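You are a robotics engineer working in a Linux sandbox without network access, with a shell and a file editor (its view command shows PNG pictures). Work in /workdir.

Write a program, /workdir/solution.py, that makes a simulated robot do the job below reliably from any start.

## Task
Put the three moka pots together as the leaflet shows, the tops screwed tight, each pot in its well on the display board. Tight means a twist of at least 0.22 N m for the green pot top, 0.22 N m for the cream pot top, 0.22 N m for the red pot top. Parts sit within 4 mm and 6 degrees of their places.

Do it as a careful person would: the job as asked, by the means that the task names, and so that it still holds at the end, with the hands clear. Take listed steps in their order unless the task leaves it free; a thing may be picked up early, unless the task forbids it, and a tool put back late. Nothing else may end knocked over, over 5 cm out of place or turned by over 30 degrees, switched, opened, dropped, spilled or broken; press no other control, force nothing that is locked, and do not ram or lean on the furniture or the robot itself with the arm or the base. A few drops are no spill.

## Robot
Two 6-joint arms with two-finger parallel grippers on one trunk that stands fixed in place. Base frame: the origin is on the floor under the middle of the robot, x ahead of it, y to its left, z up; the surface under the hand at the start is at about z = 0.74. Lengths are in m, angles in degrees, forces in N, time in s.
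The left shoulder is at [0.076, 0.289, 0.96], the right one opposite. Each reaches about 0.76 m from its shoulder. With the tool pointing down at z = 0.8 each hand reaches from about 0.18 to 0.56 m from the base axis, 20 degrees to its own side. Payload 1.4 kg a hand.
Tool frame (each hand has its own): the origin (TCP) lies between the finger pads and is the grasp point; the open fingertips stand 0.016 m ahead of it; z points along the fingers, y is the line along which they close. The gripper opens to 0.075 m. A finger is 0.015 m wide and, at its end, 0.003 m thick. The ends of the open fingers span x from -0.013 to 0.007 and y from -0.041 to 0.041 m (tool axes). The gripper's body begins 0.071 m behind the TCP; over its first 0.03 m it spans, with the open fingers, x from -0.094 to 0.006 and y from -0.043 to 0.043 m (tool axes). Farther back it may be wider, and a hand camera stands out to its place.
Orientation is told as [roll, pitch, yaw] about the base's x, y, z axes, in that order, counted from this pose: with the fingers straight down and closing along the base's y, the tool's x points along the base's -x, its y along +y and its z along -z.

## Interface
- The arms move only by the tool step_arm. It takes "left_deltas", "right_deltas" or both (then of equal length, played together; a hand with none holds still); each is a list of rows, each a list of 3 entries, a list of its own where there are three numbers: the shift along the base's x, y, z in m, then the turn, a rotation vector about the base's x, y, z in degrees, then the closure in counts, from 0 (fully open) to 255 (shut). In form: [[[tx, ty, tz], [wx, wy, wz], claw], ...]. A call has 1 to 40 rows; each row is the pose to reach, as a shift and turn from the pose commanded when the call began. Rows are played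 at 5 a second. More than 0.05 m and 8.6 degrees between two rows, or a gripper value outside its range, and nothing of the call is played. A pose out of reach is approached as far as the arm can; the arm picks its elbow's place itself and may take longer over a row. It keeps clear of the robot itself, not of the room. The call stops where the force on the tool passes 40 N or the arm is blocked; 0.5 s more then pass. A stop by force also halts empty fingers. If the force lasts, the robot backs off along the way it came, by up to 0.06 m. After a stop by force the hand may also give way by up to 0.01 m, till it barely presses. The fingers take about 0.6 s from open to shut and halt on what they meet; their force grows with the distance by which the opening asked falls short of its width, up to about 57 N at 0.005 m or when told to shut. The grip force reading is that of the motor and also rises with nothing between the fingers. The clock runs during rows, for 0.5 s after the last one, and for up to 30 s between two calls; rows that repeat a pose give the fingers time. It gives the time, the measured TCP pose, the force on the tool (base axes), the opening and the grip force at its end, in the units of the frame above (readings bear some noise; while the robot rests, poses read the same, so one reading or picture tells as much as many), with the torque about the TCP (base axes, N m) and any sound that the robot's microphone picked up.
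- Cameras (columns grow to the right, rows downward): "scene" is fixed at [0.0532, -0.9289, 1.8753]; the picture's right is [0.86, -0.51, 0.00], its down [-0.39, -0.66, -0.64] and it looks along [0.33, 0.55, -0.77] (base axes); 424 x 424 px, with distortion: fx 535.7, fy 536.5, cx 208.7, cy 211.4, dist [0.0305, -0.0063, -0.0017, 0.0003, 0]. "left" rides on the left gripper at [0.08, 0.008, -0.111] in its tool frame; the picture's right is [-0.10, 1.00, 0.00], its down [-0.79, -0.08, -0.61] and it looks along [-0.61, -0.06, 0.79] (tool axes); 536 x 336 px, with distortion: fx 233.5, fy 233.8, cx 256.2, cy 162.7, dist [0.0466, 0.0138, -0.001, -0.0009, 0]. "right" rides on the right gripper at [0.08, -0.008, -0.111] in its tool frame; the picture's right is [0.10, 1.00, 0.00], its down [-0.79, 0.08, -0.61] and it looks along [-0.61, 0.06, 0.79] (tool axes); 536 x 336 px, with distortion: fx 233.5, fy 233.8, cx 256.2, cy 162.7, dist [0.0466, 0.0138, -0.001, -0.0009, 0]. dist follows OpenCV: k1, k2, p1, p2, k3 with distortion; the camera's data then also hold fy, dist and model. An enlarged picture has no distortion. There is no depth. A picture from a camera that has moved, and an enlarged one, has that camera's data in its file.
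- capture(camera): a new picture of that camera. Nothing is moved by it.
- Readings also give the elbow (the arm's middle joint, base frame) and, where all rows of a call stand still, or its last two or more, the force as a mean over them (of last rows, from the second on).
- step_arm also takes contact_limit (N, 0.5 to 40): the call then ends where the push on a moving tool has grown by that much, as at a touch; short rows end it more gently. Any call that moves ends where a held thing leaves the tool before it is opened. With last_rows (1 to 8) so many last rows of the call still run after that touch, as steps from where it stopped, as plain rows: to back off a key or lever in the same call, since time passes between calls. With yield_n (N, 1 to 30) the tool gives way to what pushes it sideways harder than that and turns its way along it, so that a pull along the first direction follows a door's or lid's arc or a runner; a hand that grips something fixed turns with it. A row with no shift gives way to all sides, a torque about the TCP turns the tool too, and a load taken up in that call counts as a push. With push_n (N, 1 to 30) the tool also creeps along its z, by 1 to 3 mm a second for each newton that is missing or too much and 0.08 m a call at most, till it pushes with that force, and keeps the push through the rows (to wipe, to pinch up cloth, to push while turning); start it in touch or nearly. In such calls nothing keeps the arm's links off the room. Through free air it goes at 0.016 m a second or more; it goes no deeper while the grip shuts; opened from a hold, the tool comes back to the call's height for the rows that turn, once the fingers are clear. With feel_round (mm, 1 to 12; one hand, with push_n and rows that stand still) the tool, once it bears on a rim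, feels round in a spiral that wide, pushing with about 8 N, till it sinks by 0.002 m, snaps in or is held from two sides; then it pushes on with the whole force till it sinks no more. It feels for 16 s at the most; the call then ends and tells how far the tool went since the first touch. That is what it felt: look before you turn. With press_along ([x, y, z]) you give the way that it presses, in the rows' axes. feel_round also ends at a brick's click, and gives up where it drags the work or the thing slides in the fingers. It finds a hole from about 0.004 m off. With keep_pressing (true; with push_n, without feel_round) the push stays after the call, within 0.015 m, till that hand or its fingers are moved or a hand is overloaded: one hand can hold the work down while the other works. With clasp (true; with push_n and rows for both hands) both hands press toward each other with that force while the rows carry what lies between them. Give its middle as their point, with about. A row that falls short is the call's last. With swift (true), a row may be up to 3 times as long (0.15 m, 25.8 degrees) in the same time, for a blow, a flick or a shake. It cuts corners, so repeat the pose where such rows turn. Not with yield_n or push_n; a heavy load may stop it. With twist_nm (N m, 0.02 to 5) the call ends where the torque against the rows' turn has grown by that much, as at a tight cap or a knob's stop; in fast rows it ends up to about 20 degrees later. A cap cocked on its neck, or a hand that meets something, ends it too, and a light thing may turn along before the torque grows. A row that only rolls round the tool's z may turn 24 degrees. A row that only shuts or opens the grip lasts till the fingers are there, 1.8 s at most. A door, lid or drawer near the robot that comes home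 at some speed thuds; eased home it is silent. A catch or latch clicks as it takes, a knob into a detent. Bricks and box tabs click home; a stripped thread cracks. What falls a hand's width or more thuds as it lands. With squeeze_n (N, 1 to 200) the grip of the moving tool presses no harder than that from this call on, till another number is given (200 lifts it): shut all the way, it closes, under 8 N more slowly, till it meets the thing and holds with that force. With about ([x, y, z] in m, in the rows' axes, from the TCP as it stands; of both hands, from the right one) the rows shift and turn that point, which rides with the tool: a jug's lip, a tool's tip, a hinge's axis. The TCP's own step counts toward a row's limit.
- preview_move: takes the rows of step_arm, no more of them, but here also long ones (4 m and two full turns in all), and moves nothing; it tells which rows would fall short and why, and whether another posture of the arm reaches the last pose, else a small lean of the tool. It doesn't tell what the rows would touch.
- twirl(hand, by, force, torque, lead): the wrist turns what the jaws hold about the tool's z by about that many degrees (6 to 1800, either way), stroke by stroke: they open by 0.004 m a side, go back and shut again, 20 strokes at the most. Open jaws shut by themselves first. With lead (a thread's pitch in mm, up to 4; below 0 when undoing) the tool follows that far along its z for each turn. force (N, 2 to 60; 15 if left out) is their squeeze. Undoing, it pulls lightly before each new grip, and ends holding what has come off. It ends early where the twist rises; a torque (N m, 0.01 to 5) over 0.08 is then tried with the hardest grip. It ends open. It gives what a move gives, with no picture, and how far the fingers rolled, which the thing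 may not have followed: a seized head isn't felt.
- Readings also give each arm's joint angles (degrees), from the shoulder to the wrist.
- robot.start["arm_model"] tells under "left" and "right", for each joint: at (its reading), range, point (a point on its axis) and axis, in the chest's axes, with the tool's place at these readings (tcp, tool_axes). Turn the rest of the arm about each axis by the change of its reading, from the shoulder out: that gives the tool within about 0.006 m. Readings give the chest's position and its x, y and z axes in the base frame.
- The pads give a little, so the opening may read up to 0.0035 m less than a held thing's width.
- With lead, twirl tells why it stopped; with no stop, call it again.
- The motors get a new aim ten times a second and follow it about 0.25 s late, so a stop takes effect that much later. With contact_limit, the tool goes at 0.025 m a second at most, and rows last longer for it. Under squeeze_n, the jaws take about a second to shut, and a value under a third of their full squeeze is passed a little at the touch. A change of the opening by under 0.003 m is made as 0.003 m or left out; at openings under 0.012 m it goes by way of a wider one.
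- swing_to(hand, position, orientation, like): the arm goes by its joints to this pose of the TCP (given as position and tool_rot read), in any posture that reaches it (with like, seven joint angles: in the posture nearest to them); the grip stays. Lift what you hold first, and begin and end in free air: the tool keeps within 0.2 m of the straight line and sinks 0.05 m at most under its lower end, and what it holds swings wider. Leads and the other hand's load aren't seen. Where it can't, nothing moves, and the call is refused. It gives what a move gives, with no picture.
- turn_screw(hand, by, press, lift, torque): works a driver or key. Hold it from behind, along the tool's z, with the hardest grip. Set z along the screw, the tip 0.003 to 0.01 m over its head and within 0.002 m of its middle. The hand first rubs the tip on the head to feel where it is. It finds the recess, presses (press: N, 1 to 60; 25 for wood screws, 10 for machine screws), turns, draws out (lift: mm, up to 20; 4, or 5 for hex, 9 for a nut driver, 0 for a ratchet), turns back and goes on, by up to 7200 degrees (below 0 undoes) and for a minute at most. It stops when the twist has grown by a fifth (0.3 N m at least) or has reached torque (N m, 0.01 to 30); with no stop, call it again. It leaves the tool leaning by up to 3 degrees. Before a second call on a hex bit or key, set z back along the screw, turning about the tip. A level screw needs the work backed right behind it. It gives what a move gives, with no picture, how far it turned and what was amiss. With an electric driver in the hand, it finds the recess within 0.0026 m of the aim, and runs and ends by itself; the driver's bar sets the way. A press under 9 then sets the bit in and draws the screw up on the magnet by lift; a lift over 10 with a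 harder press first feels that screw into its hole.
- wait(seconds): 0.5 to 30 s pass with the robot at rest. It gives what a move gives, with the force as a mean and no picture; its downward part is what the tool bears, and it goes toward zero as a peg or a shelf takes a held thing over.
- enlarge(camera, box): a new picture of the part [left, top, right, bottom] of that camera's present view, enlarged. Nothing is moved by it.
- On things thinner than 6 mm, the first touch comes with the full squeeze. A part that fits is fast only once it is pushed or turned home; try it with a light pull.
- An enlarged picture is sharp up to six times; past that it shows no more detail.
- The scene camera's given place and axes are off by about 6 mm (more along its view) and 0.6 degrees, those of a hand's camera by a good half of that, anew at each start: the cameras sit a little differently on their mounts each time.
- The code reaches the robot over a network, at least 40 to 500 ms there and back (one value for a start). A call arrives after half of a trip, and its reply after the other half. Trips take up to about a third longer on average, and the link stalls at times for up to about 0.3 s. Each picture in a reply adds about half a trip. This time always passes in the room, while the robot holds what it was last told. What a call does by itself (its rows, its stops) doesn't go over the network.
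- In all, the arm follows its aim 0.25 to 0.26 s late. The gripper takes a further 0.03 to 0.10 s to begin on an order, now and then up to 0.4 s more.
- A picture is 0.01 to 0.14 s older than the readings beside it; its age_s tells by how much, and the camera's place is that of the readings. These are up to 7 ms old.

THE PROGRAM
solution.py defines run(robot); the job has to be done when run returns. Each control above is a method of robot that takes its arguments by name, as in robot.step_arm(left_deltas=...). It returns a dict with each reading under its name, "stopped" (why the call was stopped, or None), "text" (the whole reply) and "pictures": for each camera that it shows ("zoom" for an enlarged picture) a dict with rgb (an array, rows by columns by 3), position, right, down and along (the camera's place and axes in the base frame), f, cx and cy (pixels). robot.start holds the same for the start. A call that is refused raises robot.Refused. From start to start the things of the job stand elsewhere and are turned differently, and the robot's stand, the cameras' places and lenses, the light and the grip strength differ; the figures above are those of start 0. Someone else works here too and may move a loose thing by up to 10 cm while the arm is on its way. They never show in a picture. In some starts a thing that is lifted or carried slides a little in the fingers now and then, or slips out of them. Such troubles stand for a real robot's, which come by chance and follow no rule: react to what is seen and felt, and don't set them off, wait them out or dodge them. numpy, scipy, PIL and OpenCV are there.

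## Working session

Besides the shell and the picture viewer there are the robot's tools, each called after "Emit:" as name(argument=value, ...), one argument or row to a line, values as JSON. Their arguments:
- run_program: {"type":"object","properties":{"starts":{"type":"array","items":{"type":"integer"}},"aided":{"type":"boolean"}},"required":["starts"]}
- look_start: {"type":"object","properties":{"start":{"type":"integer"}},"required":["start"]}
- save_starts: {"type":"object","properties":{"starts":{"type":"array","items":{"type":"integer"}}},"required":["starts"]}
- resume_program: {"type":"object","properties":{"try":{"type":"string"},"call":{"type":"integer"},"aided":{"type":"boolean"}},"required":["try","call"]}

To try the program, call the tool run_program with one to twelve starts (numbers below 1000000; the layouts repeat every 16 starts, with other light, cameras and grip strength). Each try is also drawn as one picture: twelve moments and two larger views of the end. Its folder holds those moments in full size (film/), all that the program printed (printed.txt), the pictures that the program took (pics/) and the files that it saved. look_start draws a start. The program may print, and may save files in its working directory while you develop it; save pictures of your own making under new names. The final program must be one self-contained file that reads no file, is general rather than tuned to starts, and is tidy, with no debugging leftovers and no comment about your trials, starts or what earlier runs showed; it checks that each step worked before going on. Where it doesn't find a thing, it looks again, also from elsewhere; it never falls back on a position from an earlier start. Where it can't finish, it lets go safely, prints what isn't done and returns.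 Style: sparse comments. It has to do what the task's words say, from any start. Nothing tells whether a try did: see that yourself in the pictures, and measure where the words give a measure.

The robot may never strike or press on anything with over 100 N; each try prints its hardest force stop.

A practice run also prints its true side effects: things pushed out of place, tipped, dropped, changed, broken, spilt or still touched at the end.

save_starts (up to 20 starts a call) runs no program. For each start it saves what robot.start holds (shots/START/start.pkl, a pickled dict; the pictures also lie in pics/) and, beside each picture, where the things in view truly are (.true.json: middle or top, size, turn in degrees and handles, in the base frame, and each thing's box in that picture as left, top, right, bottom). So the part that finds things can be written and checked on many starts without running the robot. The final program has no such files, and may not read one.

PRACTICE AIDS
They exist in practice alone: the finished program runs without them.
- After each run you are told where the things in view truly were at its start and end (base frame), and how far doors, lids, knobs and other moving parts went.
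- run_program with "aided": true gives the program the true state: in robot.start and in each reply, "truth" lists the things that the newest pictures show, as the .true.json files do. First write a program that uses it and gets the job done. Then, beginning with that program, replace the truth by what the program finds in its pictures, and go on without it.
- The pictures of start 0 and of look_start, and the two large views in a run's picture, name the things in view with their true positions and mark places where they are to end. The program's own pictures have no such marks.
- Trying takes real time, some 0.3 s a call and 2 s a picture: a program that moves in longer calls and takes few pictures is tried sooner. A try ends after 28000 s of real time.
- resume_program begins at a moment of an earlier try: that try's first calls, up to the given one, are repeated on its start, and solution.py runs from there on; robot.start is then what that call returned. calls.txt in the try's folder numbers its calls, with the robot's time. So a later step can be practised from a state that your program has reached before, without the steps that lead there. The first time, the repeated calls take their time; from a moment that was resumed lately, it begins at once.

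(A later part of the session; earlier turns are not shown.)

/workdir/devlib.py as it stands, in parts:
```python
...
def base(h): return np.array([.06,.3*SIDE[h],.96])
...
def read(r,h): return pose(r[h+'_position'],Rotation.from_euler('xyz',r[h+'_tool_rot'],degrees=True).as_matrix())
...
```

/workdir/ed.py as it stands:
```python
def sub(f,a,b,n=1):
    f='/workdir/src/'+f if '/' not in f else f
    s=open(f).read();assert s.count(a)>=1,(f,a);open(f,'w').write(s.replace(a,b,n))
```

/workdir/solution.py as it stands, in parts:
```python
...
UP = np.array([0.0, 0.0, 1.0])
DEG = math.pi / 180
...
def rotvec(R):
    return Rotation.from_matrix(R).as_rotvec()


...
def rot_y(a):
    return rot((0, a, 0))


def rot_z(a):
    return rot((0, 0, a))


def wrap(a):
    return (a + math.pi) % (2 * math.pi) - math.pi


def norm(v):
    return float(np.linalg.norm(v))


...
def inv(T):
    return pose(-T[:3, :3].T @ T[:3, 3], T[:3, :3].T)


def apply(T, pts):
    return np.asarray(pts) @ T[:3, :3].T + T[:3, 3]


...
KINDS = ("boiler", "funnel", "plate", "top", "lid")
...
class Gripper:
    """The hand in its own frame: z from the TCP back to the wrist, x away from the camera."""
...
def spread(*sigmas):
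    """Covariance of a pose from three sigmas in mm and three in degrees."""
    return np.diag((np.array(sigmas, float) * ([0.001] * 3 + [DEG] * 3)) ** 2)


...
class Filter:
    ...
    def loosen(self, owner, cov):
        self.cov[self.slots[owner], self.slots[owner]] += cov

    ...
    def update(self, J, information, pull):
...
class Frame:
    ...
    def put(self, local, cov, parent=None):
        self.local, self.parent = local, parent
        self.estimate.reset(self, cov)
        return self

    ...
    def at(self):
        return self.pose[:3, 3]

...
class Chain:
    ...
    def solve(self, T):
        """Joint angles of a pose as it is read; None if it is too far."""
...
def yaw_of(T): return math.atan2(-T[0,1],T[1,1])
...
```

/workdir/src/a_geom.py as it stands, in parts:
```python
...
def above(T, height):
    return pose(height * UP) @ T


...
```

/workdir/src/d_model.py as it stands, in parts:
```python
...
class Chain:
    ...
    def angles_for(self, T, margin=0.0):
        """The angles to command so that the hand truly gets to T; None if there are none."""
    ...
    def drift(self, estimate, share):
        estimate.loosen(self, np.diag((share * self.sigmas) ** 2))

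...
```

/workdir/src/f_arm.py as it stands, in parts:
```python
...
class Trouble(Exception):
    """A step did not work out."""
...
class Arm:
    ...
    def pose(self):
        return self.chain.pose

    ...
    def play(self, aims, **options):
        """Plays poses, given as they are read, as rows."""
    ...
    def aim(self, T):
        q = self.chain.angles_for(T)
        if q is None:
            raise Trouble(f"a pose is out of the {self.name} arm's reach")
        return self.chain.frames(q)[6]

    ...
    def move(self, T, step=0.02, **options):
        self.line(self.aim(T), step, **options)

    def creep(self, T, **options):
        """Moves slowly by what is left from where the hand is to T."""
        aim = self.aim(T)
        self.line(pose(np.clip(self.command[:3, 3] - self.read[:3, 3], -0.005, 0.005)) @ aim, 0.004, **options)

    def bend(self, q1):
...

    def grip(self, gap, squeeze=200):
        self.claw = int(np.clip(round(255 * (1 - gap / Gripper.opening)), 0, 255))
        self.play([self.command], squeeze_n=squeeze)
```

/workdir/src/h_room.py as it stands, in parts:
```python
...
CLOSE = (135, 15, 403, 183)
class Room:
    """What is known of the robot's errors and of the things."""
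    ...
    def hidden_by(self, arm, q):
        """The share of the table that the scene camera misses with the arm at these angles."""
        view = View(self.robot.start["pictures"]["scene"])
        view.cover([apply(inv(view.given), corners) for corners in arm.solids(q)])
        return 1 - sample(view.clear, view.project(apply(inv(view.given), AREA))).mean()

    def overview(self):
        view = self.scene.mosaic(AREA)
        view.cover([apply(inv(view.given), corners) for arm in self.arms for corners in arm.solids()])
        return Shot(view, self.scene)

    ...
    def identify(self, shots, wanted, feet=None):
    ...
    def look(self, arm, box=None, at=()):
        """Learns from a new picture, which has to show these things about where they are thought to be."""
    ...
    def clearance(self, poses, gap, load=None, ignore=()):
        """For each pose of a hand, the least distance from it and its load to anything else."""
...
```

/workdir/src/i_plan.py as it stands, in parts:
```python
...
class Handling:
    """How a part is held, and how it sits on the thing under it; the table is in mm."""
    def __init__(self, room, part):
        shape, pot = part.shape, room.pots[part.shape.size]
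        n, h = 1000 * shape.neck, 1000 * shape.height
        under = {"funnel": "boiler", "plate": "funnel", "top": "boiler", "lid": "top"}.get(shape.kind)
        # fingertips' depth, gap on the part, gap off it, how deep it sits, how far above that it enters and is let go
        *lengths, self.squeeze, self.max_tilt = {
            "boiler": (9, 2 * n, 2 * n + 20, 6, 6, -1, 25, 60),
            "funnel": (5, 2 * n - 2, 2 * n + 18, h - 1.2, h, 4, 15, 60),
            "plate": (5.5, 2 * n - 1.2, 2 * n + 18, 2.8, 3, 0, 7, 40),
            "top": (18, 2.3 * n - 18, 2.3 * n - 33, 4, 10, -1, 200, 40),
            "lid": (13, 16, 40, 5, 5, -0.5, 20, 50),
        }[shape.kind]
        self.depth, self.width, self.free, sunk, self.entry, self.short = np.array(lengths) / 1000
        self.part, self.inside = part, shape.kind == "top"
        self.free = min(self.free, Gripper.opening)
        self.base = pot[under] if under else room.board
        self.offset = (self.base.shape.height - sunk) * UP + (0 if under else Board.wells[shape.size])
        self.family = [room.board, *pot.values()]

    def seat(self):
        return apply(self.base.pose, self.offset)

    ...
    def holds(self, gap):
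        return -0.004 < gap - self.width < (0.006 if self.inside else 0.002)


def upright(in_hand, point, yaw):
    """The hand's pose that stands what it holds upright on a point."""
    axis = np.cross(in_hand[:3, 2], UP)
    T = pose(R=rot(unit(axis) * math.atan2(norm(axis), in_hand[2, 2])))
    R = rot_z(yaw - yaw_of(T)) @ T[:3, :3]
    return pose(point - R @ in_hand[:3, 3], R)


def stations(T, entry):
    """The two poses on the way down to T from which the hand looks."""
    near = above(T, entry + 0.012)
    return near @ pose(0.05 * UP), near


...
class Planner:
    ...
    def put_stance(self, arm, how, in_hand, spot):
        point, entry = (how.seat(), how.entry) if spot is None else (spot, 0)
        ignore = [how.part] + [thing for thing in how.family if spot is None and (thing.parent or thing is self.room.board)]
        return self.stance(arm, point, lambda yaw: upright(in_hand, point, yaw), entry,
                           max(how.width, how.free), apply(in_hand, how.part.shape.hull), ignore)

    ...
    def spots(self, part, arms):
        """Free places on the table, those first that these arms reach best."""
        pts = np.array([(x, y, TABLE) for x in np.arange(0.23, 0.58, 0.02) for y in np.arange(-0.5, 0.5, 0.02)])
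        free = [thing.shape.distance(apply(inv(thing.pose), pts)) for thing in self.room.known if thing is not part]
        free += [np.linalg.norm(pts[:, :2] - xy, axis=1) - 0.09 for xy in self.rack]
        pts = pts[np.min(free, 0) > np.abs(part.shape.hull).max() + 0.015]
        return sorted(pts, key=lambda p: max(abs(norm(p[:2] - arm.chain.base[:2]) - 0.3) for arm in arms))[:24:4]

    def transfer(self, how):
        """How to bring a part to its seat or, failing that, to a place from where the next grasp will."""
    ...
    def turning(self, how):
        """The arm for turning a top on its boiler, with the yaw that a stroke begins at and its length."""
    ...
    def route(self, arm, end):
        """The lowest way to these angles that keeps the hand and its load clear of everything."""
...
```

```bash
cd /workdir && cat > src/j_job.py <<'E'


# ---------------------------------------------------------------- the job

TIGHT = 0.22
LOOKOUTS = ((20, 0.22), (10, 0.5), (-25, 0.5), (-55, 0.3), (-25, 0.22))
ANY_FOOT = (0, 0.006, 0.012, 0.019)


def folded(arm, swing=50):
    return DEG * np.array([swing * arm.side, -15, 25, -10, 0, 0])


class Job:
    def __init__(self, robot):
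        self.room = Room(robot)
        self.planner = Planner(self.room)
        self.out = None
        self.done = []

    def park(self, arm, swing=50):
        for stop in self.planner.route(arm, folded(arm, swing)):
            arm.bend(stop)
        if self.out is arm:
            self.out = None

    def travel(self, arm, T):
        if self.out not in (None, arm):
            self.park(self.out)
        self.out = arm
        arm.chain.drift(self.room.estimate, 0.03)
        for stop in self.planner.route(arm, arm.chain.solve(arm.aim(T))):
            arm.bend(stop)

    def look_out(self, arm, heading, reach):
        """Looks from high up at the table, this far from the arm's base."""
        radius = float(np.clip(reach - 0.04, 0.18, 0.38))
        tilt = max(5 * DEG, math.atan2(reach - radius + 0.08, 0.33) - 20 * DEG)
        self.travel(arm, pose(arm.chain.base, rot_z(heading)) @ pose((radius, 0, 0), rot_y(-tilt)))
        return self.room.look(arm)

    def survey(self, wanted, feet=None):
        room = self.room
        for arm in sorted(room.arms, key=lambda arm: arm is not self.out):
            self.park(arm, min((50, 80, 110, 135), key=lambda s: room.hidden_by(arm, folded(arm, s)) + 4e-5 * s))
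        shots = [room.overview()]
        room.identify(shots, wanted, feet)
        shots += [self.look_out(arm, swing * arm.side * DEG, reach) for arm in room.arms for swing, reach in LOOKOUTS]
        room.identify(shots, wanted, feet)

    def find(self, thing):
        """Looks round the thing's last place, then everywhere."""
        room = self.room
        if thing in room.parts and thing.local is not None:
            arm = min(room.arms, key=lambda arm: norm(thing.at - arm.chain.base))
            heading, reach = arm.chain.heading(thing.at), norm((thing.at - arm.chain.base)[:2])
            shots = [self.look_out(arm, heading + side / reach, reach + farther)
                     for side, farther in ((0, -0.06), (0.08, 0.04), (-0.08, 0.04))]
            room.identify(shots, [thing], ANY_FOOT)
        if thing not in room.known:
            self.survey([room.board] + [part for part in room.parts if part.parent is None], ANY_FOOT)
        if thing not in room.known:
            raise Trouble(f"the {thing.shape.name} was not found")

    def reach(self, arm, how, yaw, tilt):
        """Brings the fingers down at a part, looking twice on the way."""
        arm.open_to(how.free)
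        self.travel(arm, stations(how.grasp(yaw, tilt), how.depth)[0])
        self.room.look(arm, at=[how.part])
        arm.ease(stations(how.grasp(yaw, tilt), how.depth)[1])
        self.room.look(arm, CLOSE, [how.part])
        grasp = how.grasp(yaw, tilt)
        if self.room.clearance([grasp], arm.gap, None, how.family).min() < 0.002:
            raise Trouble(f"something is in the way at the {how.part.shape.name}")
        arm.creep(above(grasp, 0.006), contact_limit=18)
        arm.creep(grasp, contact_limit=18)

    def hold(self, arm, how):
        arm.grip(Gripper.opening if how.inside else 0, how.squeeze)
        if not how.holds(arm.gap):
            raise Trouble(f"the fingers missed the {how.part.shape.name}")

    def pick(self, how, plan):
        arm, part = plan.arm, how.part
        self.reach(arm, how, plan.pick_yaw, plan.tilt)
        self.hold(arm, how)
        part.put(inv(arm.pose) @ part.pose, spread(1.5, 1.5, 1, 2, 3, 0), arm.chain)
        load = apply(part.local, part.shape.hull)
        lifts = [above(arm.pose, height) for height in np.arange(0.02, 0.09, 0.01)]
        arm.move(lifts[np.argmax(self.room.clearance(lifts, arm.gap, load) > 0.004)], 0.008)

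    def place(self, arm, how, yaw, spot=None):
        room, part = self.room, how.part
        entry, short = (how.entry, how.short) if spot is None else (0, -0.0005)

        def goal():
            return how.seat() if spot is None else spot

        def hand(height=0.0):
            return upright(part.local, goal() + height * UP, yaw)

        def check(box, things):
            if not how.holds(arm.gap):
                raise Trouble(f"the {part.shape.name} slipped")
            room.estimate.loosen(part, spread(1.5, 0.3, 1.5, 1, 3, 0))
            room.look(arm, box, things)

        self.travel(arm, stations(hand(), entry)[0])
        check(None, [part, room.board] if spot is None else [part])
        for _ in range(3):
            arm.ease(stations(hand(), entry)[1])
            check(CLOSE, [part])
            arm.creep(hand(entry + 0.003))
            arm.creep(hand(short))
            if part.at[2] - goal()[2] > short + 0.0025:
                arm.stir(0.004)
            if part.at[2] - goal()[2] < short + 0.0025:
                break
        self.let_go(arm, how)
        room.look(arm, CLOSE, [part])

    def let_go(self, arm, how):
        part, dropped = how.part, not how.holds(arm.gap)
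        arm.grip(how.free)
        if part.held:
            near = norm(part.at - how.seat()) < 0.008 and not dropped
            part.put(pose(how.seat() if near else part.at, rot_z(yaw_of(part.pose))), spread(2, 2, 2.5, 3, 3, 0))
        arm.move(stations(arm.pose, how.depth)[1], 0.01)

    def seated(self, how, height=0.0):
        """Whether the part was seen in its seat; if so, it rides on its base from now on."""
        part = how.part
        local = inv(how.base.pose) @ part.pose
        off = apply(local, part.mark) - part.mark - how.offset - height * UP
        if norm(off[:2]) > 0.0032 or abs(off[2]) > 0.0025 or local[2, 2] < math.cos(4.5 * DEG):
            return False
        part.put(pose(how.offset + (*off[:2], height), rot_z(yaw_of(local))), spread(0.6, 0.6, 0.3, 0.5, 0.5, 0), how.base)
        return True

    def stroke(self, arm, how, yaw, angle):
        """Turns a top clockwise, pressing it down so that its well brakes the boiler; gives the twists felt."""
        push, twists = 24 - 2 * how.part.shape.size, []
        self.hold(arm, how)
        turns = np.linspace(0, angle, math.ceil(angle / DEG / 8) + 1)
        for chunk in np.array_split(turns, math.ceil(len(turns) / 5)):
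            arm.play([arm.aim(above(how.grasp(yaw - turn, 0), -how.press)) for turn in chunk])
            how.press = float(np.clip(how.press + (push - arm.force[2]) / 4000, 0.002, 0.025))
            twists.append(arm.torque[2])
        arm.move(how.grasp(yaw - angle, 0))
        arm.grip(how.free)
        how.part.local = how.part.local @ pose(R=rot_z(-angle))
        for thing, cov in ((self.room.board, spread(1, 1, 0, 0, 0, 0.5)), (how.base, spread(1, 1, 0, 0, 0, 0)),
                           (how.part, spread(0.5, 0.5, 1.5, 0.5, 0.5, 0))):
            self.room.estimate.loosen(thing, cov)
        return twists

    def turn(self, how, angle, enough=math.inf):
        """Turns a top stroke by stroke, by the angle or till the twist is enough; tells whether it was."""
        arm, yaw, span = self.planner.turning(how)
        self.reach(arm, how, yaw, 0)
        twists, idle = [], []
        while True:
            step = min(angle, span)
            twists += self.stroke(arm, how, yaw, step)
            angle -= step
            idle.append(arm.torque[2])
            tight = np.mean(twists[-3:]) - max(np.mean(idle), 0) > enough
            if tight or angle <= 0:
                break
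            arm.play([arm.aim(how.grasp(y, 0)) for y in np.linspace(yaw - step, yaw, math.ceil(step / DEG / 8) + 1)])
            self.room.look(arm, CLOSE, [how.part])
            arm.move(how.grasp(yaw, 0))
        arm.move(stations(arm.pose, how.depth)[1], 0.01)
        self.travel(arm, stations(how.grasp(arm.chain.heading(how.part.at), 10 * DEG), how.depth)[0])
        self.room.look(arm, at=[how.part])
        return tight

    def screw(self, how):
        if not self.turn(how, 1600 * DEG, 1.25 * TIGHT) or not self.seated(how, -0.006):
            raise Trouble(f"the {how.part.shape.name} did not screw down")
        # Once it is tight the whole pot turns on in its well, till the handle points as in the leaflet.
        for _ in range(3):
            off = wrap(yaw_of(how.part.pose) - yaw_of(self.room.board.pose))
            if abs(off) < 4 * DEG:
                break
            self.turn(how, off % (2 * math.pi))

    def mount(self, how):
        for thing in (self.room.board, how.part):
            if thing not in self.room.known:
                self.find(thing)
        for _ in range(3):
            if how.part.parent is how.base or self.seated(how):
                return self.screw(how) if how.inside else None
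            plan = self.planner.transfer(how)
            self.pick(how, plan)
            self.place(plan.arm, how, plan.put_yaw, plan.spot)
        raise Trouble(f"the {how.part.shape.name} did not go into its place")

    def recover(self, how):
        """Sets down what the hand still holds, and takes the hand clear."""
        arm, part = self.out, how.part
        if arm is None:
            return
        if part.held and how.holds(arm.gap):
            for spot in self.planner.spots(part, [arm]):
                cost, yaw = self.planner.put_stance(arm, how, part.local, spot)
                if cost < math.inf:
                    return self.place(arm, how, yaw, spot)
        self.let_go(arm, how)

    def work(self):
        room = self.room
        self.survey([room.leaflet, room.board, *room.parts])
        self.planner.rack = [pot["plate"].at[:2] + (0.03, 0) for pot in room.pots if pot["plate"] in room.known]
        for before, kind in zip((None, *KINDS), KINDS):
            waiting = [Handling(room, pot[kind]) for pot in room.pots[::-1] if not before or pot[before] in self.done]
            for how in [how for _ in range(2) for how in waiting for _ in range(3)]:
                if how.part not in self.done:
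                    try:
                        self.mount(how)
                        self.done.append(how.part)
                    except Trouble as trouble:
                        print(f"{how.part.shape.name}: {trouble}")
                        self.recover(how)
        if self.out:
            self.park(self.out)


def run(robot):
    job = Job(robot)
    try:
        job.work()
    except Trouble as trouble:
        print(f"stopped: {trouble}")
    missing = [part.shape.name for part in job.room.parts if part not in job.done]
    print("not done: " + ", ".join(missing) if missing else "all three pots are put together")
E
python - <<'E'
from ed import sub
sub('f_arm.py','''    def grip(self, gap, squeeze=200):
        self.claw = int(np.clip(round(255 * (1 - gap / Gripper.opening)), 0, 255))
''','''    def open_to(self, gap):
        """Sets the opening for the moves to come."""
        self.claw = int(np.clip(round(255 * (1 - gap / Gripper.opening)), 0, 255))

    def grip(self, gap, squeeze=200):
        self.open_to(gap)
''')
sub('f_arm.py','''    def creep(''','''    def ease(self, T):
        """Comes down to T so slowly that the hand trails steadily."""
        over = above(T, 0.01)
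        if self.chain.angles_for(over) is not None:
            self.move(over)
        self.move(T, 0.004)

    def stir(self, radius):
        turns = np.linspace(0, 6 * math.pi, 25)
        self.play([pose(rot_z(a) @ (radius * math.sin(a / 6), 0, 0)) @ self.command for a in turns])

    def creep(''')
sub('i_plan.py','''        self.family = [room.board, *pot.values()]
''','''        self.family = [room.board, *pot.values()]
        self.press = 0.004
''')
E
cat > dev.py <<'E'


# ======================= development harness (not part of the solution)
import pickle,time,traceback,sys
np.set_printoptions(precision=1,suppress=True,linewidth=220,sign=' ')
cv2.setNumThreads(1)
def _tname(n):
    k=n.split()[-1]
    if k=='board': return 'display board'
    if k not in KINDS: return n
    return n.split()[0]+' '+k
def _tpose(t):
    c=np.array(t['centre']);c[2]=t['foot_top_z'][0];R=rot_z(t['yaw']*DEG)
    if 'pot top' in t['name']: c-=R@(.011,0,0)
    return pose(c,R)
class Spy:
    def __init__(s,robot): s.r=robot;s.start=robot.start;s.Refused=robot.Refused;s.truth={};s.n=0;s.pics=0;s.t=0;s.rec=[];s.note(s.start)
    def note(s,r):
        t=r.get('truth');s.t=r.get('t',s.t)
        if t:
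            for x in (t['things'] if isinstance(t,dict) else t): s.truth[_tname(x['name'])]=x
        extra={k:v for k,v in r.items() if not k.startswith(('left','right','chest')) and k not in('t','text','pictures','truth','arm_model') and v}
        if extra: LOG('EVENT',extra)
        return r
    def __getattr__(s,k):
        def f(**kw):
            s.n+=1;r=getattr(s.r,k)(**kw);s.pics+=bool(r.get('pictures'))
            s.rec.append((k,kw,{**r,'pictures':{c:{**p,'rgb':s.pics} for c,p in r.get('pictures',{}).items()}}))
            return s.note(r)
        return f
_log=[];_S=None
def LOG(*a):
    _log.append(('#%d p%d t%.0f '%(_S.n,_S.pics,_S.t) if _S else '')+' '.join(map(str,a)))
def _wrap(cls,name,before=None,after=None):
    f=getattr(cls,name)
    def g(*a,**k):
        if before: before(*a,**k)
        try: r=f(*a,**k)
        except Trouble as e:
            if not getattr(e,'told',0): e.told=1;LOG('TROUBLE in',name,e)
            raise
        if after: after(r,*a,**k)
        return r
    setattr(cls,name,g)
def _tilt(T): return math.acos(min(1,T[2,2]))/DEG
def _cmp(t):
    tr=_S.truth.get(t.shape.name);s='%s %s tilt %.1f'%(t.shape.name,t.at*1e3,_tilt(t.pose))+(' yaw %.0f'%(yaw_of(t.pose)/DEG) if t.shape.kind in('top','board','boiler') else '')
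    if tr: s+=' | err %s tilt %s yaw %.0f'%((t.at-_tpose(tr)[:3,3])*1e3,tr['tilt'],tr['yaw'])
    return s
def _arm(a): return '%s lag %s %.1f F %s Tz %.2f gap %.1f'%(a.name[0],(a.read[:3,3]-a.command[:3,3])*1e3,rotvec(a.read[:3,:3]@a.command[:3,:3].T)[2]/DEG,a.force,a.torque[2],a.gap*1e3)
_sights={};_verbose=[0]
def _learned(r,room,shots): _sights.clear();_sights.update(r)
def _looked(r,room,arm,box=None,at=()):
    for t in at: LOG('  see','%.2f %.2f'%_sights[t][:2],_cmp(t),'in hand %s'%(t.local[:3,3]*1e3) if t.held else '')
    bad=[t.shape.name+' %.2f'%s.quality for t,s in _sights.items() if s.share>.5 and not s.credible]
    if bad or not at: LOG('  credible',sum(s.credible for s in _sights.values()),'doubt',bad)
def _identified(r,room,shots,wanted,*a):
    e={t.shape.name:(t.at-_tpose(_S.truth[t.shape.name])[:3,3])*1e3 for t in wanted if t in room.known and t.shape.name in _S.truth}
    LOG('identify',len(shots),'missing',[t.shape.name for t in wanted if t not in room.known],'WRONG '*any(norm(v)>25 for v in e.values())+str([n for n,v in e.items() if norm(v)>25]),'median err',np.median(list(e.values()),0) if e else '')
def _stroked(r,j,arm,how,*a):
    _verbose[0]=0;b=_S.truth.get(how.base.shape.name);LOG(' stroke',' '.join('%.0f'%(x/DEG) for x in a[:2]),r,'after',_arm(arm),'boiler yaw before',b and b['yaw'])
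def _seated(r,j,how,*a):
    l=inv(how.base.pose)@how.part.pose;off=apply(l,how.part.mark)-how.part.mark-how.offset
    if norm(off)<.03: LOG(' seated' if r else ' NOT SEATED',how.part.shape.name,_pre[0],'base',_cmp(how.base))
_pre=['']
def _preseat(j,how,*a):
    l=inv(how.base.pose)@how.part.pose;_pre[0]='%s %.1f'%((apply(l,how.part.mark)-how.part.mark-how.offset)*1e3,_tilt(l))
_wrap(Room,'learn',None,_learned);_wrap(Room,'look',None,_looked);_wrap(Room,'identify',None,_identified)
_wrap(Job,'pick',lambda j,how,p:LOG('PICK',how.part.shape.name,p.arm.name,'tilt %.0f yaws %.0f %.0f cost %.0f'%(p.tilt/DEG,p.pick_yaw/DEG,p.put_yaw/DEG,p.cost),p.spot))
_wrap(Job,'seated',_preseat,_seated);_wrap(Job,'mount');_wrap(Job,'recover',lambda *a:LOG('RECOVER'));_wrap(Job,'find',lambda j,t:LOG('FIND',t.shape.name))
_wrap(Job,'stroke',lambda *a:_verbose.__setitem__(0,1),_stroked);_wrap(Job,'turn',lambda j,how,angle,*a:LOG('TURN',how.part.shape.name,'%.0f'%(angle/DEG)))
_wrap(Arm,'play',None,lambda r,a,*x,**k:_verbose[0] and LOG('    .',_arm(a)))
_wrap(Arm,'creep',None,lambda r,a,T,**k:LOG('  creep miss',(a.pose[:3,3]-T[:3,3])*1e3,_arm(a)))
_wrap(Arm,'stir',None,lambda r,a,*x:LOG('  STIR',_arm(a)))
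_wrap(Job,'hold',None,lambda r,j,a,how:LOG('  hold %.1f'%((a.gap-how.width)*1e3),_arm(a)))
_run=run
def run(robot):
    global _S
    _S=Spy(robot);t0=time.process_time()
    try: _run(_S)
    except Exception: LOG('CRASH',traceback.format_exc());print(traceback.format_exc()[-500:])
    LOG('END cpu %.0f'%(time.process_time()-t0));open('log.txt','w').write('\n'.join(_log)+'\n')
    pickle.dump((_S.start,_S.rec),open('rec.pkl','wb'))
E
cat > build.sh <<'E'
#!/bin/bash
# build.sh [dev] [extra.py]
cd /workdir; (cat src/*.py; if [ "$1" = dev ]; then cat dev.py $2; fi) > solution.py; python -c "import solution" && wc -l solution.py
E
chmod +x build.sh; ./build.sh dev
```

```text
1578 solution.py
```

Emit:
run_program(
  starts=[39,34,32],
  aided=true,
)

```text
start 39: the program ran to its end; ended at 108 s after 58 calls; force stops 1, the hardest at 50 N; side effects: mo large boiler is still touched; picture: runs/019_start39/film.png
truly, at the start (base frame, m): beech display board middle [0.275, -0.072, 0.749], turned -94.0 degrees; small boiler middle [0.43, 0.15, 0.766], turned -70.0 degrees; small coffee funnel middle [0.479, -0.171, 0.768], turned -99.0 degrees; small filter plate middle [0.431, -0.001, 0.762], turned -99.0 degrees; green pot lid middle [0.256, -0.494, 0.754], turned 106.0 degrees; medium boiler middle [0.344, 0.286, 0.77], turned 150.0 degrees; medium coffee funnel middle [0.536, 0.084, 0.766], turned 102.0 degrees; medium filter plate middle [0.418, -0.08, 0.762], turned -99.0 degrees; cream pot lid middle [0.301, 0.397, 0.754], turned 118.0 degrees; large boiler middle [0.473, 0.315, 0.774], turned 108.0 degrees; large coffee funnel middle [0.541, 0.167, 0.77], turned -164.0 degrees; large filter plate middle [0.406, -0.159, 0.762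], turned -99.0 degrees; red pot lid middle [0.441, 0.436, 0.754], turned 72.0 degrees; green pot top middle [0.393, -0.517, 0.773], turned -111.0 degrees; cream pot top middle [0.308, -0.375, 0.777], turned -180.0 degrees; red pot top middle [0.465, -0.3, 0.781], turned -1.0 degrees
truly, at the end (base frame, m): beech display board middle [0.275, -0.072, 0.749], turned -94.0 degrees; small boiler middle [0.43, 0.15, 0.766], turned -70.0 degrees; small coffee funnel middle [0.479, -0.171, 0.768], turned -99.0 degrees; small filter plate middle [0.431, -0.001, 0.762], turned -99.0 degrees; green pot lid middle [0.256, -0.494, 0.754], turned 106.0 degrees; medium boiler middle [0.344, 0.286, 0.77], turned 150.0 degrees; medium coffee funnel middle [0.536, 0.084, 0.766], turned 102.0 degrees; medium filter plate middle [0.418, -0.08, 0.762], turned -99.0 degrees; cream pot lid middle [0.301, 0.397, 0.754], turned 118.0 degrees; large boiler middle [0.308, 0.146, 0.793], turned 74.0 degrees; large coffee funnel middle [0.541, 0.167, 0.77], turned -164.0 degrees; large filter plate middle [0.406, -0.159, 0.762], turned -99.0 degrees; red pot lid middle [0.441, 0.436, 0.754], turned 72.0 degrees; green pot top middle [0.393, -0.517, 0.773], turned -111.0 degrees; cream pot top middle [0.308, -0.375, 0.777], turned -180.0 degrees; red pot top middle [0.465, -0.3, 0.781], turned -1.0 degrees
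large boiler: the display board is not where it was
stopped: stopped in row 4 (left hand): the force on the tool passed its limit at 50 N (the readings are from after the stop); the commanded pose is now the measured one
not done: small boiler, small funnel, small plate, green top, green lid, medium boiler, medium funnel, medium plate, cream top, cream lid, large boiler, large funnel, large plate, red top, red lid

start 34: the program ran to its end; ended at 1890 s after 1059 calls; force stops 0; side effects: none; picture: runs/019_start34/film.png
truly, at the start (base frame, m): beech display board middle [0.275, -0.024, 0.749], turned -97.0 degrees; small boiler middle [0.52, 0.265, 0.766], turned -147.0 degrees; small coffee funnel middle [0.532, -0.128, 0.762], turned -98.0 degrees; small filter plate middle [0.411, 0.06, 0.762], turned -90.0 degrees; green pot lid middle [0.323, -0.436, 0.754], turned 123.0 degrees; medium boiler middle [0.241, 0.288, 0.77], turned 76.0 degrees; medium coffee funnel middle [0.519, 0.06, 0.766], turned -94.0 degrees; medium filter plate middle [0.411, -0.02, 0.762], turned -90.0 degrees; cream pot lid middle [0.221, 0.428, 0.754], turned 100.0 degrees; large boiler middle [0.372, 0.302, 0.774], turned -81.0 degrees; large coffee funnel middle [0.485, -0.02, 0.776], turned -90.0 degrees; large filter plate middle [0.411, -0.1, 0.762], turned -90.0 degrees; red pot lid middle [0.354, 0.427, 0.754], turned -122.0 degrees; green pot top middle [0.435, -0.241, 0.773], turned -4.0 degrees; cream pot top middle [0.264, -0.3, 0.777], turned 34.0 degrees; red pot top middle [0.526, -0.375, 0.781], turned -99.0 degrees
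truly, at the end (base frame, m): beech display board middle [0.275, -0.024, 0.749], turned -97.0 degrees; small boiler middle [0.297, 0.109, 0.778], turned -179.0 degrees; small filter plate middle [0.297, 0.108, 0.806], turned -97.0 degrees; green pot lid middle [0.323, -0.436, 0.754], turned 123.0 degrees; medium boiler middle [0.282, -0.02, 0.782], turned 175.0 degrees; cream pot lid middle [0.281, -0.02, 0.885], turned -38.0 degrees; large boiler middle [0.349, 0.222, 0.774], turned -97.0 degrees; large coffee funnel middle [0.485, -0.02, 0.776], turned -90.0 degrees; large filter plate middle [0.411, -0.1, 0.762], turned -90.0 degrees; red pot lid middle [0.354, 0.427, 0.754], turned -122.0 degrees; green pot top middle [0.262, -0.273, 0.773], turned 1.0 degrees; cream pot top middle [0.281, -0.031, 0.839], turned -95.0 degrees; red pot top middle [0.526, -0.375, 0.781], turned -99.0 degrees
large boiler: the display board is not where it was
large boiler: the display board is not where it was
large boiler: the display board is not where it was
large boiler: the display board is not where it was
large boiler: the display board is not where it was
large boiler: the display board is not where it was
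green top: the display board is not where it was
green top: the display board is not where it was
green top: the display board is not where it was
green top: the display board is not where it was
green top: the green top is not where it was
green top: the green top was not found
not done: green top, green lid, large boiler, large funnel, large plate, red top, red lid

start 32: the program ran to its end; ended at 1256 s after 556 calls; force stops 0; side effects: mo small funnel is still touched; picture: runs/019_start32/film.png
truly, at the start (base frame, m): beech display board middle [0.355, -0.156, 0.749], turned -93.0 degrees; small boiler middle [0.558, 0.042, 0.766], turned -31.0 degrees; small coffee funnel middle [0.638, -0.257, 0.762], turned -94.0 degrees; small filter plate middle [0.484, -0.089, 0.762], turned -87.0 degrees; green pot lid middle [0.403, -0.566, 0.754], turned 165.0 degrees; medium boiler middle [0.327, 0.13, 0.77], turned -156.0 degrees; medium coffee funnel middle [0.485, 0.139, 0.766], turned -80.0 degrees; medium filter plate middle [0.489, -0.169, 0.762], turned -87.0 degrees; cream pot lid middle [0.36, 0.243, 0.754], turned -81.0 degrees; large boiler middle [0.697, 0.085, 0.774], turned 73.0 degrees; large coffee funnel middle [0.563, -0.164, 0.776], turned -87.0 degrees; large filter plate middle [0.494, -0.249, 0.762], turned -87.0 degrees; red pot lid middle [0.571, 0.239, 0.754], turned -96.0 degrees; green pot top middle [0.576, -0.369, 0.773], turned -26.0 degrees; cream pot top middle [0.396, -0.447, 0.777], turned -156.0 degrees; red pot top middle [0.54, -0.53, 0.781], turned 58.0 degrees
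truly, at the end (base frame, m): beech display board middle [0.355, -0.156, 0.749], turned -93.0 degrees; small boiler middle [0.368, -0.021, 0.778], turned -51.0 degrees; small coffee funnel middle [0.339, -0.233, 0.788], turned -46.0 degrees; small filter plate middle [0.484, -0.089, 0.762], turned -87.0 degrees; green pot lid middle [0.403, -0.566, 0.754], turned 165.0 degrees; medium boiler middle [0.36, -0.151, 0.782], turned 172.0 degrees; medium coffee funnel middle [0.442, 0.207, 0.756], turned -98.0 degrees; medium filter plate middle [0.489, -0.169, 0.762], turned -87.0 degrees; cream pot lid middle [0.36, 0.243, 0.754], turned -81.0 degrees; large boiler middle [0.351, 0.374, 0.774], turned 148.0 degrees; large coffee funnel middle [0.563, -0.164, 0.776], turned -87.0 degrees; large filter plate middle [0.494, -0.249, 0.762], turned -87.0 degrees; red pot lid middle [0.571, 0.239, 0.754], turned -96.0 degrees; green pot top middle [0.576, -0.369, 0.773], turned -26.0 degrees; cream pot top middle [0.396, -0.447, 0.777], turned -156.0 degrees; red pot top middle [0.54, -0.53, 0.781], turned 58.0 degrees
large boiler: the display board is not where it was
large boiler: the display board is not where it was
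large boiler: the display board is not where it was
large boiler: the display board is not where it was
large boiler: the display board is not where it was
large boiler: the display board is not where it was
medium funnel: the medium funnel is not where it was
medium funnel: the medium funnel is not where it was
medium funnel: the medium funnel was not found
small funnel: the display board is not where it was
stopped: the small funnel is not where it was
not done: small funnel, small plate, green top, green lid, medium funnel, medium plate, cream top, cream lid, large boiler, large funnel, large plate, red top, red lid
```

```bash
cd /workdir; cut -c1-210 runs/019_start39/log.txt; ls runs/019_start39/pics | grep png | tail -5
```

```text
#17 p15 t7 identify 1 missing [] [] median err [ 1.1 -9.  -0. ]
#19 p16 t22   credible 6 doubt []
#21 p17 t25   credible 5 doubt []
#23 p18 t27   credible 10 doubt []
#25 p19 t30   credible 6 doubt []
#27 p20 t32   credible 11 doubt []
#30 p21 t38   credible 9 doubt []
#32 p22 t41   credible 3 doubt []
#34 p23 t44   credible 11 doubt []
#36 p24 t46   credible 6 doubt []
#38 p25 t48   credible 10 doubt []
#38 p25 t48 identify 11 missing [] [] median err [ 1.7 -6.7  0. ]
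#38 p25 t48 PICK large boiler left tilt 25 yaws 1 -67 cost 28 None
#41 p26 t84   see 0.64 0.96 large boiler [ 476.9  307.2  739.7] tilt 0.0 yaw 0 | err [ 3.9 -7.8 -0.3] tilt 0 yaw 108 
#44 p27 t87   see 0.81 0.95 large boiler [ 476.9  307.3  739.7] tilt 0.0 yaw 0 | err [ 3.9 -7.7 -0.3] tilt 0 yaw 108 
#45 p27 t89   creep miss [ 0.8 -0.3 -0.8] l lag [-0.3 -0.7  0.9] 0.2 F [ 2.2  1.1  0.9] Tz -0.02 gap 75.0
#46 p27 t90   creep miss [ 0.4  0.3  0.5] l lag [ 0.1 -0.3  1.4] 0.2 F [ 0.3 -0.5  2.3] Tz 0.03 gap 75.0
#47 p27 t91   hold -0.4 l lag [-0.1 -0.1  0.5] -0.1 F [ 0.1 -0.2  1.1] Tz 0.02 gap 60.6
#52 p28 t99 TROUBLE in look the display board is not where it was
#52 p28 t99 RECOVER
#54 p29 t102   see 0.61 0.82 large boiler [ 286.2  155.2  795.2] tilt 1.6 yaw -33 | err [ 1.2 -4.8  0.2] tilt 1 yaw 75 in hand [-29.   -0.2 -69.1]
#57 p30 t106   see 0.75 0.84 large boiler [ 309.1  140.1  757.4] tilt 1.0 yaw -34 | err [ 1.1 -5.9  0.4] tilt 1 yaw 74 in hand [-28.6  -1.2 -68. ]
#58 p30 t108 EVENT {'stopped': 'stopped in row 4 (left hand): the force on the tool passed its limit at 50 N (the readings are from after the stop); the commanded pose is now the measured one', 'stops so far': 
#58 p30 t108 TROUBLE in play stopped in row 4 (left hand): the force on the tool passed its limit at 50 N (the readings are from after the stop); the commanded pose is now the measured one
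#58 p30 t108 END cpu 72
048_left.png
052_zoom.png
062_left.png
064_left.png
068_zoom.png
```

```bash
cd /workdir && awk '/PICK cream top/{p=1} /PICK green top/{p=0} p' runs/019_start34/log.txt | cut -c1-170 | grep -v doubt | head -90
```

```text
#580 p276 t1038 PICK cream top right tilt 0 yaws -2 51 cost 1 None
#583 p277 t1045   see 0.70 0.95 cream top [ 261.2 -308.7  739.8] tilt 0.2 yaw 36 | err [ 6.3 -2.6 -0.2] tilt 0 yaw 34 
#586 p278 t1048   see 0.84 0.87 cream top [ 261.2 -308.8  739.6] tilt 0.2 yaw 36 | err [ 6.3 -2.6 -0.4] tilt 0 yaw 34 
#587 p278 t1050   creep miss [-0.8  1.3 -0.2] r lag [-0.8  2.   0.9] 0.1 F [ 1.1  0.3  2.6] Tz -0.01 gap 28.8
#588 p278 t1052   creep miss [-0.1 -0.1 -0.1] r lag [-0.9  1.8  0.8] -0.1 F [-1.5  0.5  0.6] Tz -0.06 gap 28.8
#589 p278 t1057   hold 0.1 r lag [ 0.1  1.8  0.5] -0.0 F [-3.5  0.7  2.4] Tz -0.03 gap 44.2
#593 p279 t1062   see 0.64 0.70 cream top [290.1 -19.9 879.1] tilt 0.1 yaw -45 | err [ 3.5 -2.9  1.1] tilt 0 yaw 88 in hand [  5.9  -0.8 -71.7]
#593 p279 t1062   see 0.98 0.34 display board [278.8 -26.5 740.3] tilt 0.1 yaw -97 | err [ 3.8 -2.5  0.3] tilt 0 yaw -97 
#596 p280 t1065   see 0.71 0.56 cream top [286.5 -23.2 828.5] tilt 0.1 yaw -45 | err [ 3.  -2.2  0.5] tilt 0 yaw 87 in hand [  6.   -0.8 -71.9]
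#597 p280 t1067   creep miss [-0.4 -0.2  0.9] r lag [ 0.3 -0.4  0.5] 0.2 F [-1.5 -3.3 -0.2] Tz 0.01 gap 44.4
#598 p280 t1069   creep miss [ 1.1  0.7  2.1] r lag [ 1.5  0.3  2.6] 0.0 F [ 2.   2.4  5.9] Tz 0.02 gap 45.5
#601 p281 t1072   see 0.79 0.87 cream top [284.5 -23.2 808.1] tilt 0.2 yaw -44 | err [ 3.9 -2.3  0.1] tilt 0 yaw 88 
#601 p281 t1072  seated cream top [ 1.5 -0.4  0.5] 0.3 base medium boiler [285.4 -22.6 751.6] tilt 0.2 yaw -110 | err [ 4.4 -1.6 -0.4] tilt 0 yaw -34
#601 p281 t1072 TURN cream top 1600
#603 p282 t1076   see 0.60 0.94 cream top [284.5 -23.7 807.6] tilt 0.1 yaw -44 | err [ 3.9 -2.7 -0.4] tilt 0 yaw 88 
#606 p283 t1079   see 0.76 0.87 cream top [284.6 -23.7 807.7] tilt 0.1 yaw -44 | err [ 4.  -2.7 -0.3] tilt 0 yaw 88 
#607 p283 t1082   creep miss [-0.1 -0.2  0.3] r lag [-0.5  0.   1.2] -0.0 F [-0.2 -0.7  2.7] Tz 0.00 gap 29.2
#608 p283 t1083   creep miss [ 0.7 -0.9 -0.3] r lag [ 0.2 -0.9  0.9] -0.0 F [ 0.1  0.3  2.6] Tz -0.03 gap 29.2
#609 p283 t1089     . r lag [ 0.3 -0.3  0.3] -0.0 F [ 0.3  0.4  2.2] Tz 0.02 gap 44.9
#609 p283 t1089   hold 0.8 r lag [ 0.3 -0.3  0.3] -0.0 F [ 0.3  0.4  2.2] Tz 0.02 gap 44.9
#610 p283 t1091     . r lag [ 0.7 -0.7  2.3] 0.7 F [-3.1 -4.   5.6] Tz 0.07 gap 45.1
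#611 p283 t1092     . r lag [ 0.6 -0.7  5.9] 0.7 F [  4.1   4.1  12.7] Tz 0.05 gap 45.1
#612 p283 t1094     . r lag [ 0.6 -0.4  7.6] 0.8 F [  3.5   2.8  15.7] Tz 0.05 gap 45.1
#613 p283 t1095     . r lag [ 0.3 -0.5  8.7] 0.7 F [  3.3   2.5  18.1] Tz 0.07 gap 45.1
#614 p283 t1097     . r lag [ 0.5 -0.8  9.4] 0.4 F [  2.9   2.   21.3] Tz 0.10 gap 45.1
#615 p283 t1099     . r lag [-0.7 -1.   9.2] 0.5 F [-0.4 -1.4 21.5] Tz 0.10 gap 45.1
#616 p283 t1100     . r lag [ 0.5  0.1 -1.2] 0.5 F [-4.5 -5.3 -3.4] Tz 0.05 gap 45.1
#617 p283 t1101     . r lag [ 0.7  0.1 -1.2] 0.3 F [-0.5 -0.2 -0.7] Tz -0.05 gap 28.8
#617 p283 t1101  stroke 151 200 [np.float64(0.07), np.float64(0.05), np.float64(0.05), np.float64(0.07), np.float64(0.1), np.float64(0.1)] after r lag [ 0.7  0.1 -1.2] 0.
#619 p284 t1107   see 0.68 0.65 cream top [285.  -23.7 806.4] tilt 0.2 yaw -111 | err [ 3.9 -2.9 -0.6] tilt 0 yaw -112 
#621 p284 t1114     . r lag [-0.1  0.  -1. ] -0.0 F [-0.5 -1.4 -1.5] Tz 0.03 gap 45.1
#621 p284 t1114   hold 1.0 r lag [-0.1  0.  -1. ] -0.0 F [-0.5 -1.4 -1.5] Tz 0.03 gap 45.1
#622 p284 t1116     . r lag [-0.  -1.7  9.7] 0.7 F [  0.5   1.7  22.4] Tz 0.07 gap 45.1
#623 p284 t1118     . r lag [-0.6 -1.3  9.5] 1.0 F [  0.1   0.3  20.2] Tz 0.03 gap 45.1
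#624 p284 t1119     . r lag [-0.9 -1.6  9.6] 0.6 F [  3.1   3.7  21.9] Tz 0.08 gap 45.1
#625 p284 t1121     . r lag [-0.5 -1.1  9.3] 0.6 F [-0.2  0.1 19.9] Tz 0.05 gap 45.3
#626 p284 t1122     . r lag [-1.5 -1.4  9.2] 0.5 F [  2.4   0.9  22.8] Tz 0.07 gap 45.3
#627 p284 t1124     . r lag [-1.   0.3  9.2] 0.8 F [ 0.8 -0.3 22.3] Tz 0.05 gap 45.3
#628 p284 t1125     . r lag [-0.1  1.4  0. ] 0.7 F [-4.4 -5.4 -3. ] Tz 0.03 gap 45.3
#629 p284 t1127     . r lag [ 0.1  0.4 -0.7] 0.2 F [ 0.1 -1.2 -1.9] Tz 0.01 gap 29.2
#629 p284 t1127  stroke 151 200 [np.float64(0.07), np.float64(0.03), np.float64(0.08), np.float64(0.05), np.float64(0.07), np.float64(0.05)] after r lag [ 0.1  0.4 -0.7] 
#631 p285 t1133   see 0.71 0.65 cream top [284.6 -23.8 804.7] tilt 0.1 yaw 51 | err [ 4.7 -2.4 -0.3] tilt 0 yaw 50 
#633 p285 t1140     . r lag [ 1.3  0.5  0.6] -0.1 F [-3.3 -3.4 -0.8] Tz -0.06 gap 46.0
#633 p285 t1140   hold 1.9 r lag [ 1.3  0.5  0.6] -0.1 F [-3.3 -3.4 -0.8] Tz -0.06 gap 46.0
#634 p285 t1142     . r lag [ 0.4 -2.3 11.2] 0.9 F [-1.5  0.4 22.8] Tz 0.08 gap 46.0
#635 p285 t1144     . r lag [ 0.3 -1.5 10.9] 0.6 F [-0.1  1.4 21.8] Tz 0.06 gap 46.0
#636 p285 t1145     . r lag [-0.5 -1.5 11.4] 0.6 F [  2.4   4.   22.9] Tz 0.07 gap 46.0
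#637 p285 t1147     . r lag [-1.2 -1.6 10.5] 0.4 F [  3.3   2.4  22.5] Tz 0.05 gap 46.0
#638 p285 t1148     . r lag [-1.5 -1.  10.3] 0.2 F [  2.9   2.   21.8] Tz 0.08 gap 46.0
#639 p285 t1150     . r lag [-1.1  0.3 10.2] 0.3 F [ 1.8 -1.9 22. ] Tz 0.07 gap 46.0
#640 p285 t1151     . r lag [-0.8  2.1 -0.6] 0.4 F [-3.3 -5.4 -2.7] Tz 0.03 gap 46.0
#641 p285 t1152     . r lag [ 0.5  2.1 -0.2] 0.2 F [-0.3 -1.   0.2] Tz 0.01 gap 28.5
#641 p285 t1152  stroke 151 200 [np.float64(0.08), np.float64(0.06), np.float64(0.07), np.float64(0.05), np.float64(0.08), np.float64(0.07)] after r lag [ 0.5  2.1 -0.2] 
#643 p286 t1158   see 0.70 0.65 cream top [284.8 -24.  803.1] tilt 0.1 yaw -134 | err [ 3.3 -2.5  0.1] tilt 0 yaw -150 
#645 p286 t1165     . r lag [ 1.6  0.1 -0.2] -0.2 F [-3.1 -3.2 -0.8] Tz -0.02 gap 45.8
#645 p286 t1165   hold 1.7 r lag [ 1.6  0.1 -0.2] -0.2 F [-3.1 -3.2 -0.8] Tz -0.02 gap 45.8
#646 p286 t1167     . r lag [-0.  -1.7 10.2] 0.9 F [ 0.3 -1.7 24.2] Tz 0.07 gap 45.8
#647 p286 t1169     . r lag [ 0.2 -0.8 10.1] 0.9 F [  1.1   3.7  21. ] Tz 0.05 gap 45.8
#648 p286 t1170     . r lag [ 0.1 -0.9 10.1] 0.8 F [  3.3   3.9  21.9] Tz 0.09 gap 45.8
#649 p286 t1172     . r lag [-0.6 -1.6  9.4] 0.6 F [  2.4   2.9  22.7] Tz 0.15 gap 45.8
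#650 p286 t1174     . r lag [-0.4 -0.3 10.1] 2.2 F [  3.2   1.6  22.9] Tz 0.37 gap 45.8
#651 p286 t1175     . r lag [-0.7  0.4 10. ] 2.1 F [  3.    0.4  20.4] Tz 0.33 gap 45.8
#652 p286 t1176     . r lag [-0.4  1.6 -0.3] 0.5 F [-2.6 -2.5 -2.9] Tz 0.09 gap 45.8
#653 p286 t1177     . r lag [-0.1  0.6 -0.5] 0.1 F [ 2.3  2.5  1. ] Tz 0.01 gap 29.0
#653 p286 t1177  stroke 151 200 [np.float64(0.07), np.float64(0.05), np.float64(0.09), np.float64(0.15), np.float64(0.37), np.float64(0.33)] after r lag [-0.1  0.6 -0.5] 
#656 p287 t1182   see 0.71 1.00 cream top [284.  -23.4 802.5] tilt 0.1 yaw 26 | err [ 2.9 -2.5  0.5] tilt 0 yaw 10 
#656 p287 t1182  seated cream top [ 0.9  0.1 -5.1] 0.3 base medium boiler [284.4 -23.  751.6] tilt 0.2 yaw -110 | err [ 3.4 -2.  -0.4] tilt 0 yaw -84
#656 p287 t1182 TURN cream top 122
#658 p288 t1186   see 0.62 0.94 cream top [284.2 -23.7 801.6] tilt 0.1 yaw 11 | err [ 3.  -2.8 -0.4] tilt 0 yaw 10 
#661 p289 t1189   see 0.79 0.87 cream top [284.8 -23.9 801.7] tilt 0.2 yaw 11 | err [ 3.6 -3.  -0.3] tilt 0 yaw 10 
#662 p289 t1192   creep miss [ 0.8  0.5  0.5] r lag [ 0.1  0.7  1.7] -0.1 F [-0.9  0.5  1.5] Tz -0.02 gap 29.0
#663 p289 t1193   creep miss [-0.4  0.2  0.2] r lag [-0.3  0.9  1.9] 0.1 F [-0.8  0.1  1.4] Tz 0.00 gap 29.0
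#664 p289 t1199     . r lag [-0.2  0.8  1.9] 0.1 F [ 0.4  1.6  2.5] Tz 0.03 gap 45.5
#664 p289 t1199   hold 1.4 r lag [-0.2  0.8  1.9] 0.1 F [ 0.4  1.6  2.5] Tz 0.03 gap 45.5
#665 p289 t1200     . r lag [ 1.2 -0.8 10.9] 3.3 F [-0.5  0.4 24.4] Tz 0.44 gap 46.0
#666 p289 t1202     . r lag [ 1.6 -1.  11.3] 2.9 F [-1.3  2.1 22.2] Tz 0.38 gap 46.0
#667 p289 t1204     . r lag [ 1.2 -2.  11.2] 3.0 F [-0.3  1.  23.4] Tz 0.40 gap 46.0
#668 p289 t1205     . r lag [ 0.7 -3.  10.6] 2.4 F [  2.5   4.6  22.6] Tz 0.50 gap 46.0
#669 p289 t1206     . r lag [ 1.2 -1.4  1.4] 0.9 F [-4.1 -5.6 -1.2] Tz 0.05 gap 46.0
#670 p289 t1208     . r lag [ 0.4 -1.2  0.6] 0.3 F [ 0.2 -0.4 -0.6] Tz -0.02 gap 29.7
#670 p289 t1208  stroke 151 122 [np.float64(0.44), np.float64(0.38), np.float64(0.4), np.float64(0.5)] after r lag [ 0.4 -1.2  0.6] 0.3 F [ 0.2 -0.4 -0.6] Tz -0.02 gap 29
#673 p290 t1211   see 0.69 1.00 cream top [284.8 -22.9 802.3] tilt 0.1 yaw -110 | err [ 3.1 -2.2  0.3] tilt 0 yaw -110 
#673 p290 t1211 TURN cream top 347
#675 p291 t1215   see 0.61 0.97 cream top [285.1 -22.6 802. ] tilt 0.1 yaw -110 | err [ 3.3 -2.  -0. ] tilt 0 yaw -110 
#678 p292 t1218   see 0.75 0.87 cream top [285.4 -22.6 801.7] tilt 0.2 yaw -110 | err [ 3.6 -2.  -0.3] tilt 0 yaw -110 
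#679 p292 t1220   creep miss [ 0.6 -0.9 -1.9] r lag [ 1.  -0.3  1.7] -0.1 F [-0.5 -0.9  1.8] Tz -0.01 gap 29.7
#680 p292 t1222   creep miss [ 0.1 -0.3 -0.7] r lag [ 1.1 -0.6  1. ] -0.1 F [ 0.2  0.5  1.4] Tz -0.03 gap 29.7
#681 p292 t1227     . r lag [ 0.6 -0.2  0.5] -0.0 F [ 0.9  0.3  3.8] Tz 0.02 gap 45.5
#681 p292 t1227   hold 1.4 r lag [ 0.6 -0.2  0.5] -0.0 F [ 0.9  0.3  3.8] Tz 0.02 gap 45.5
#682 p292 t1229     . r lag [-1.  -1.5  8.8] 1.9 F [-3.4 -2.7 21.1] Tz 0.44 gap 45.5
```

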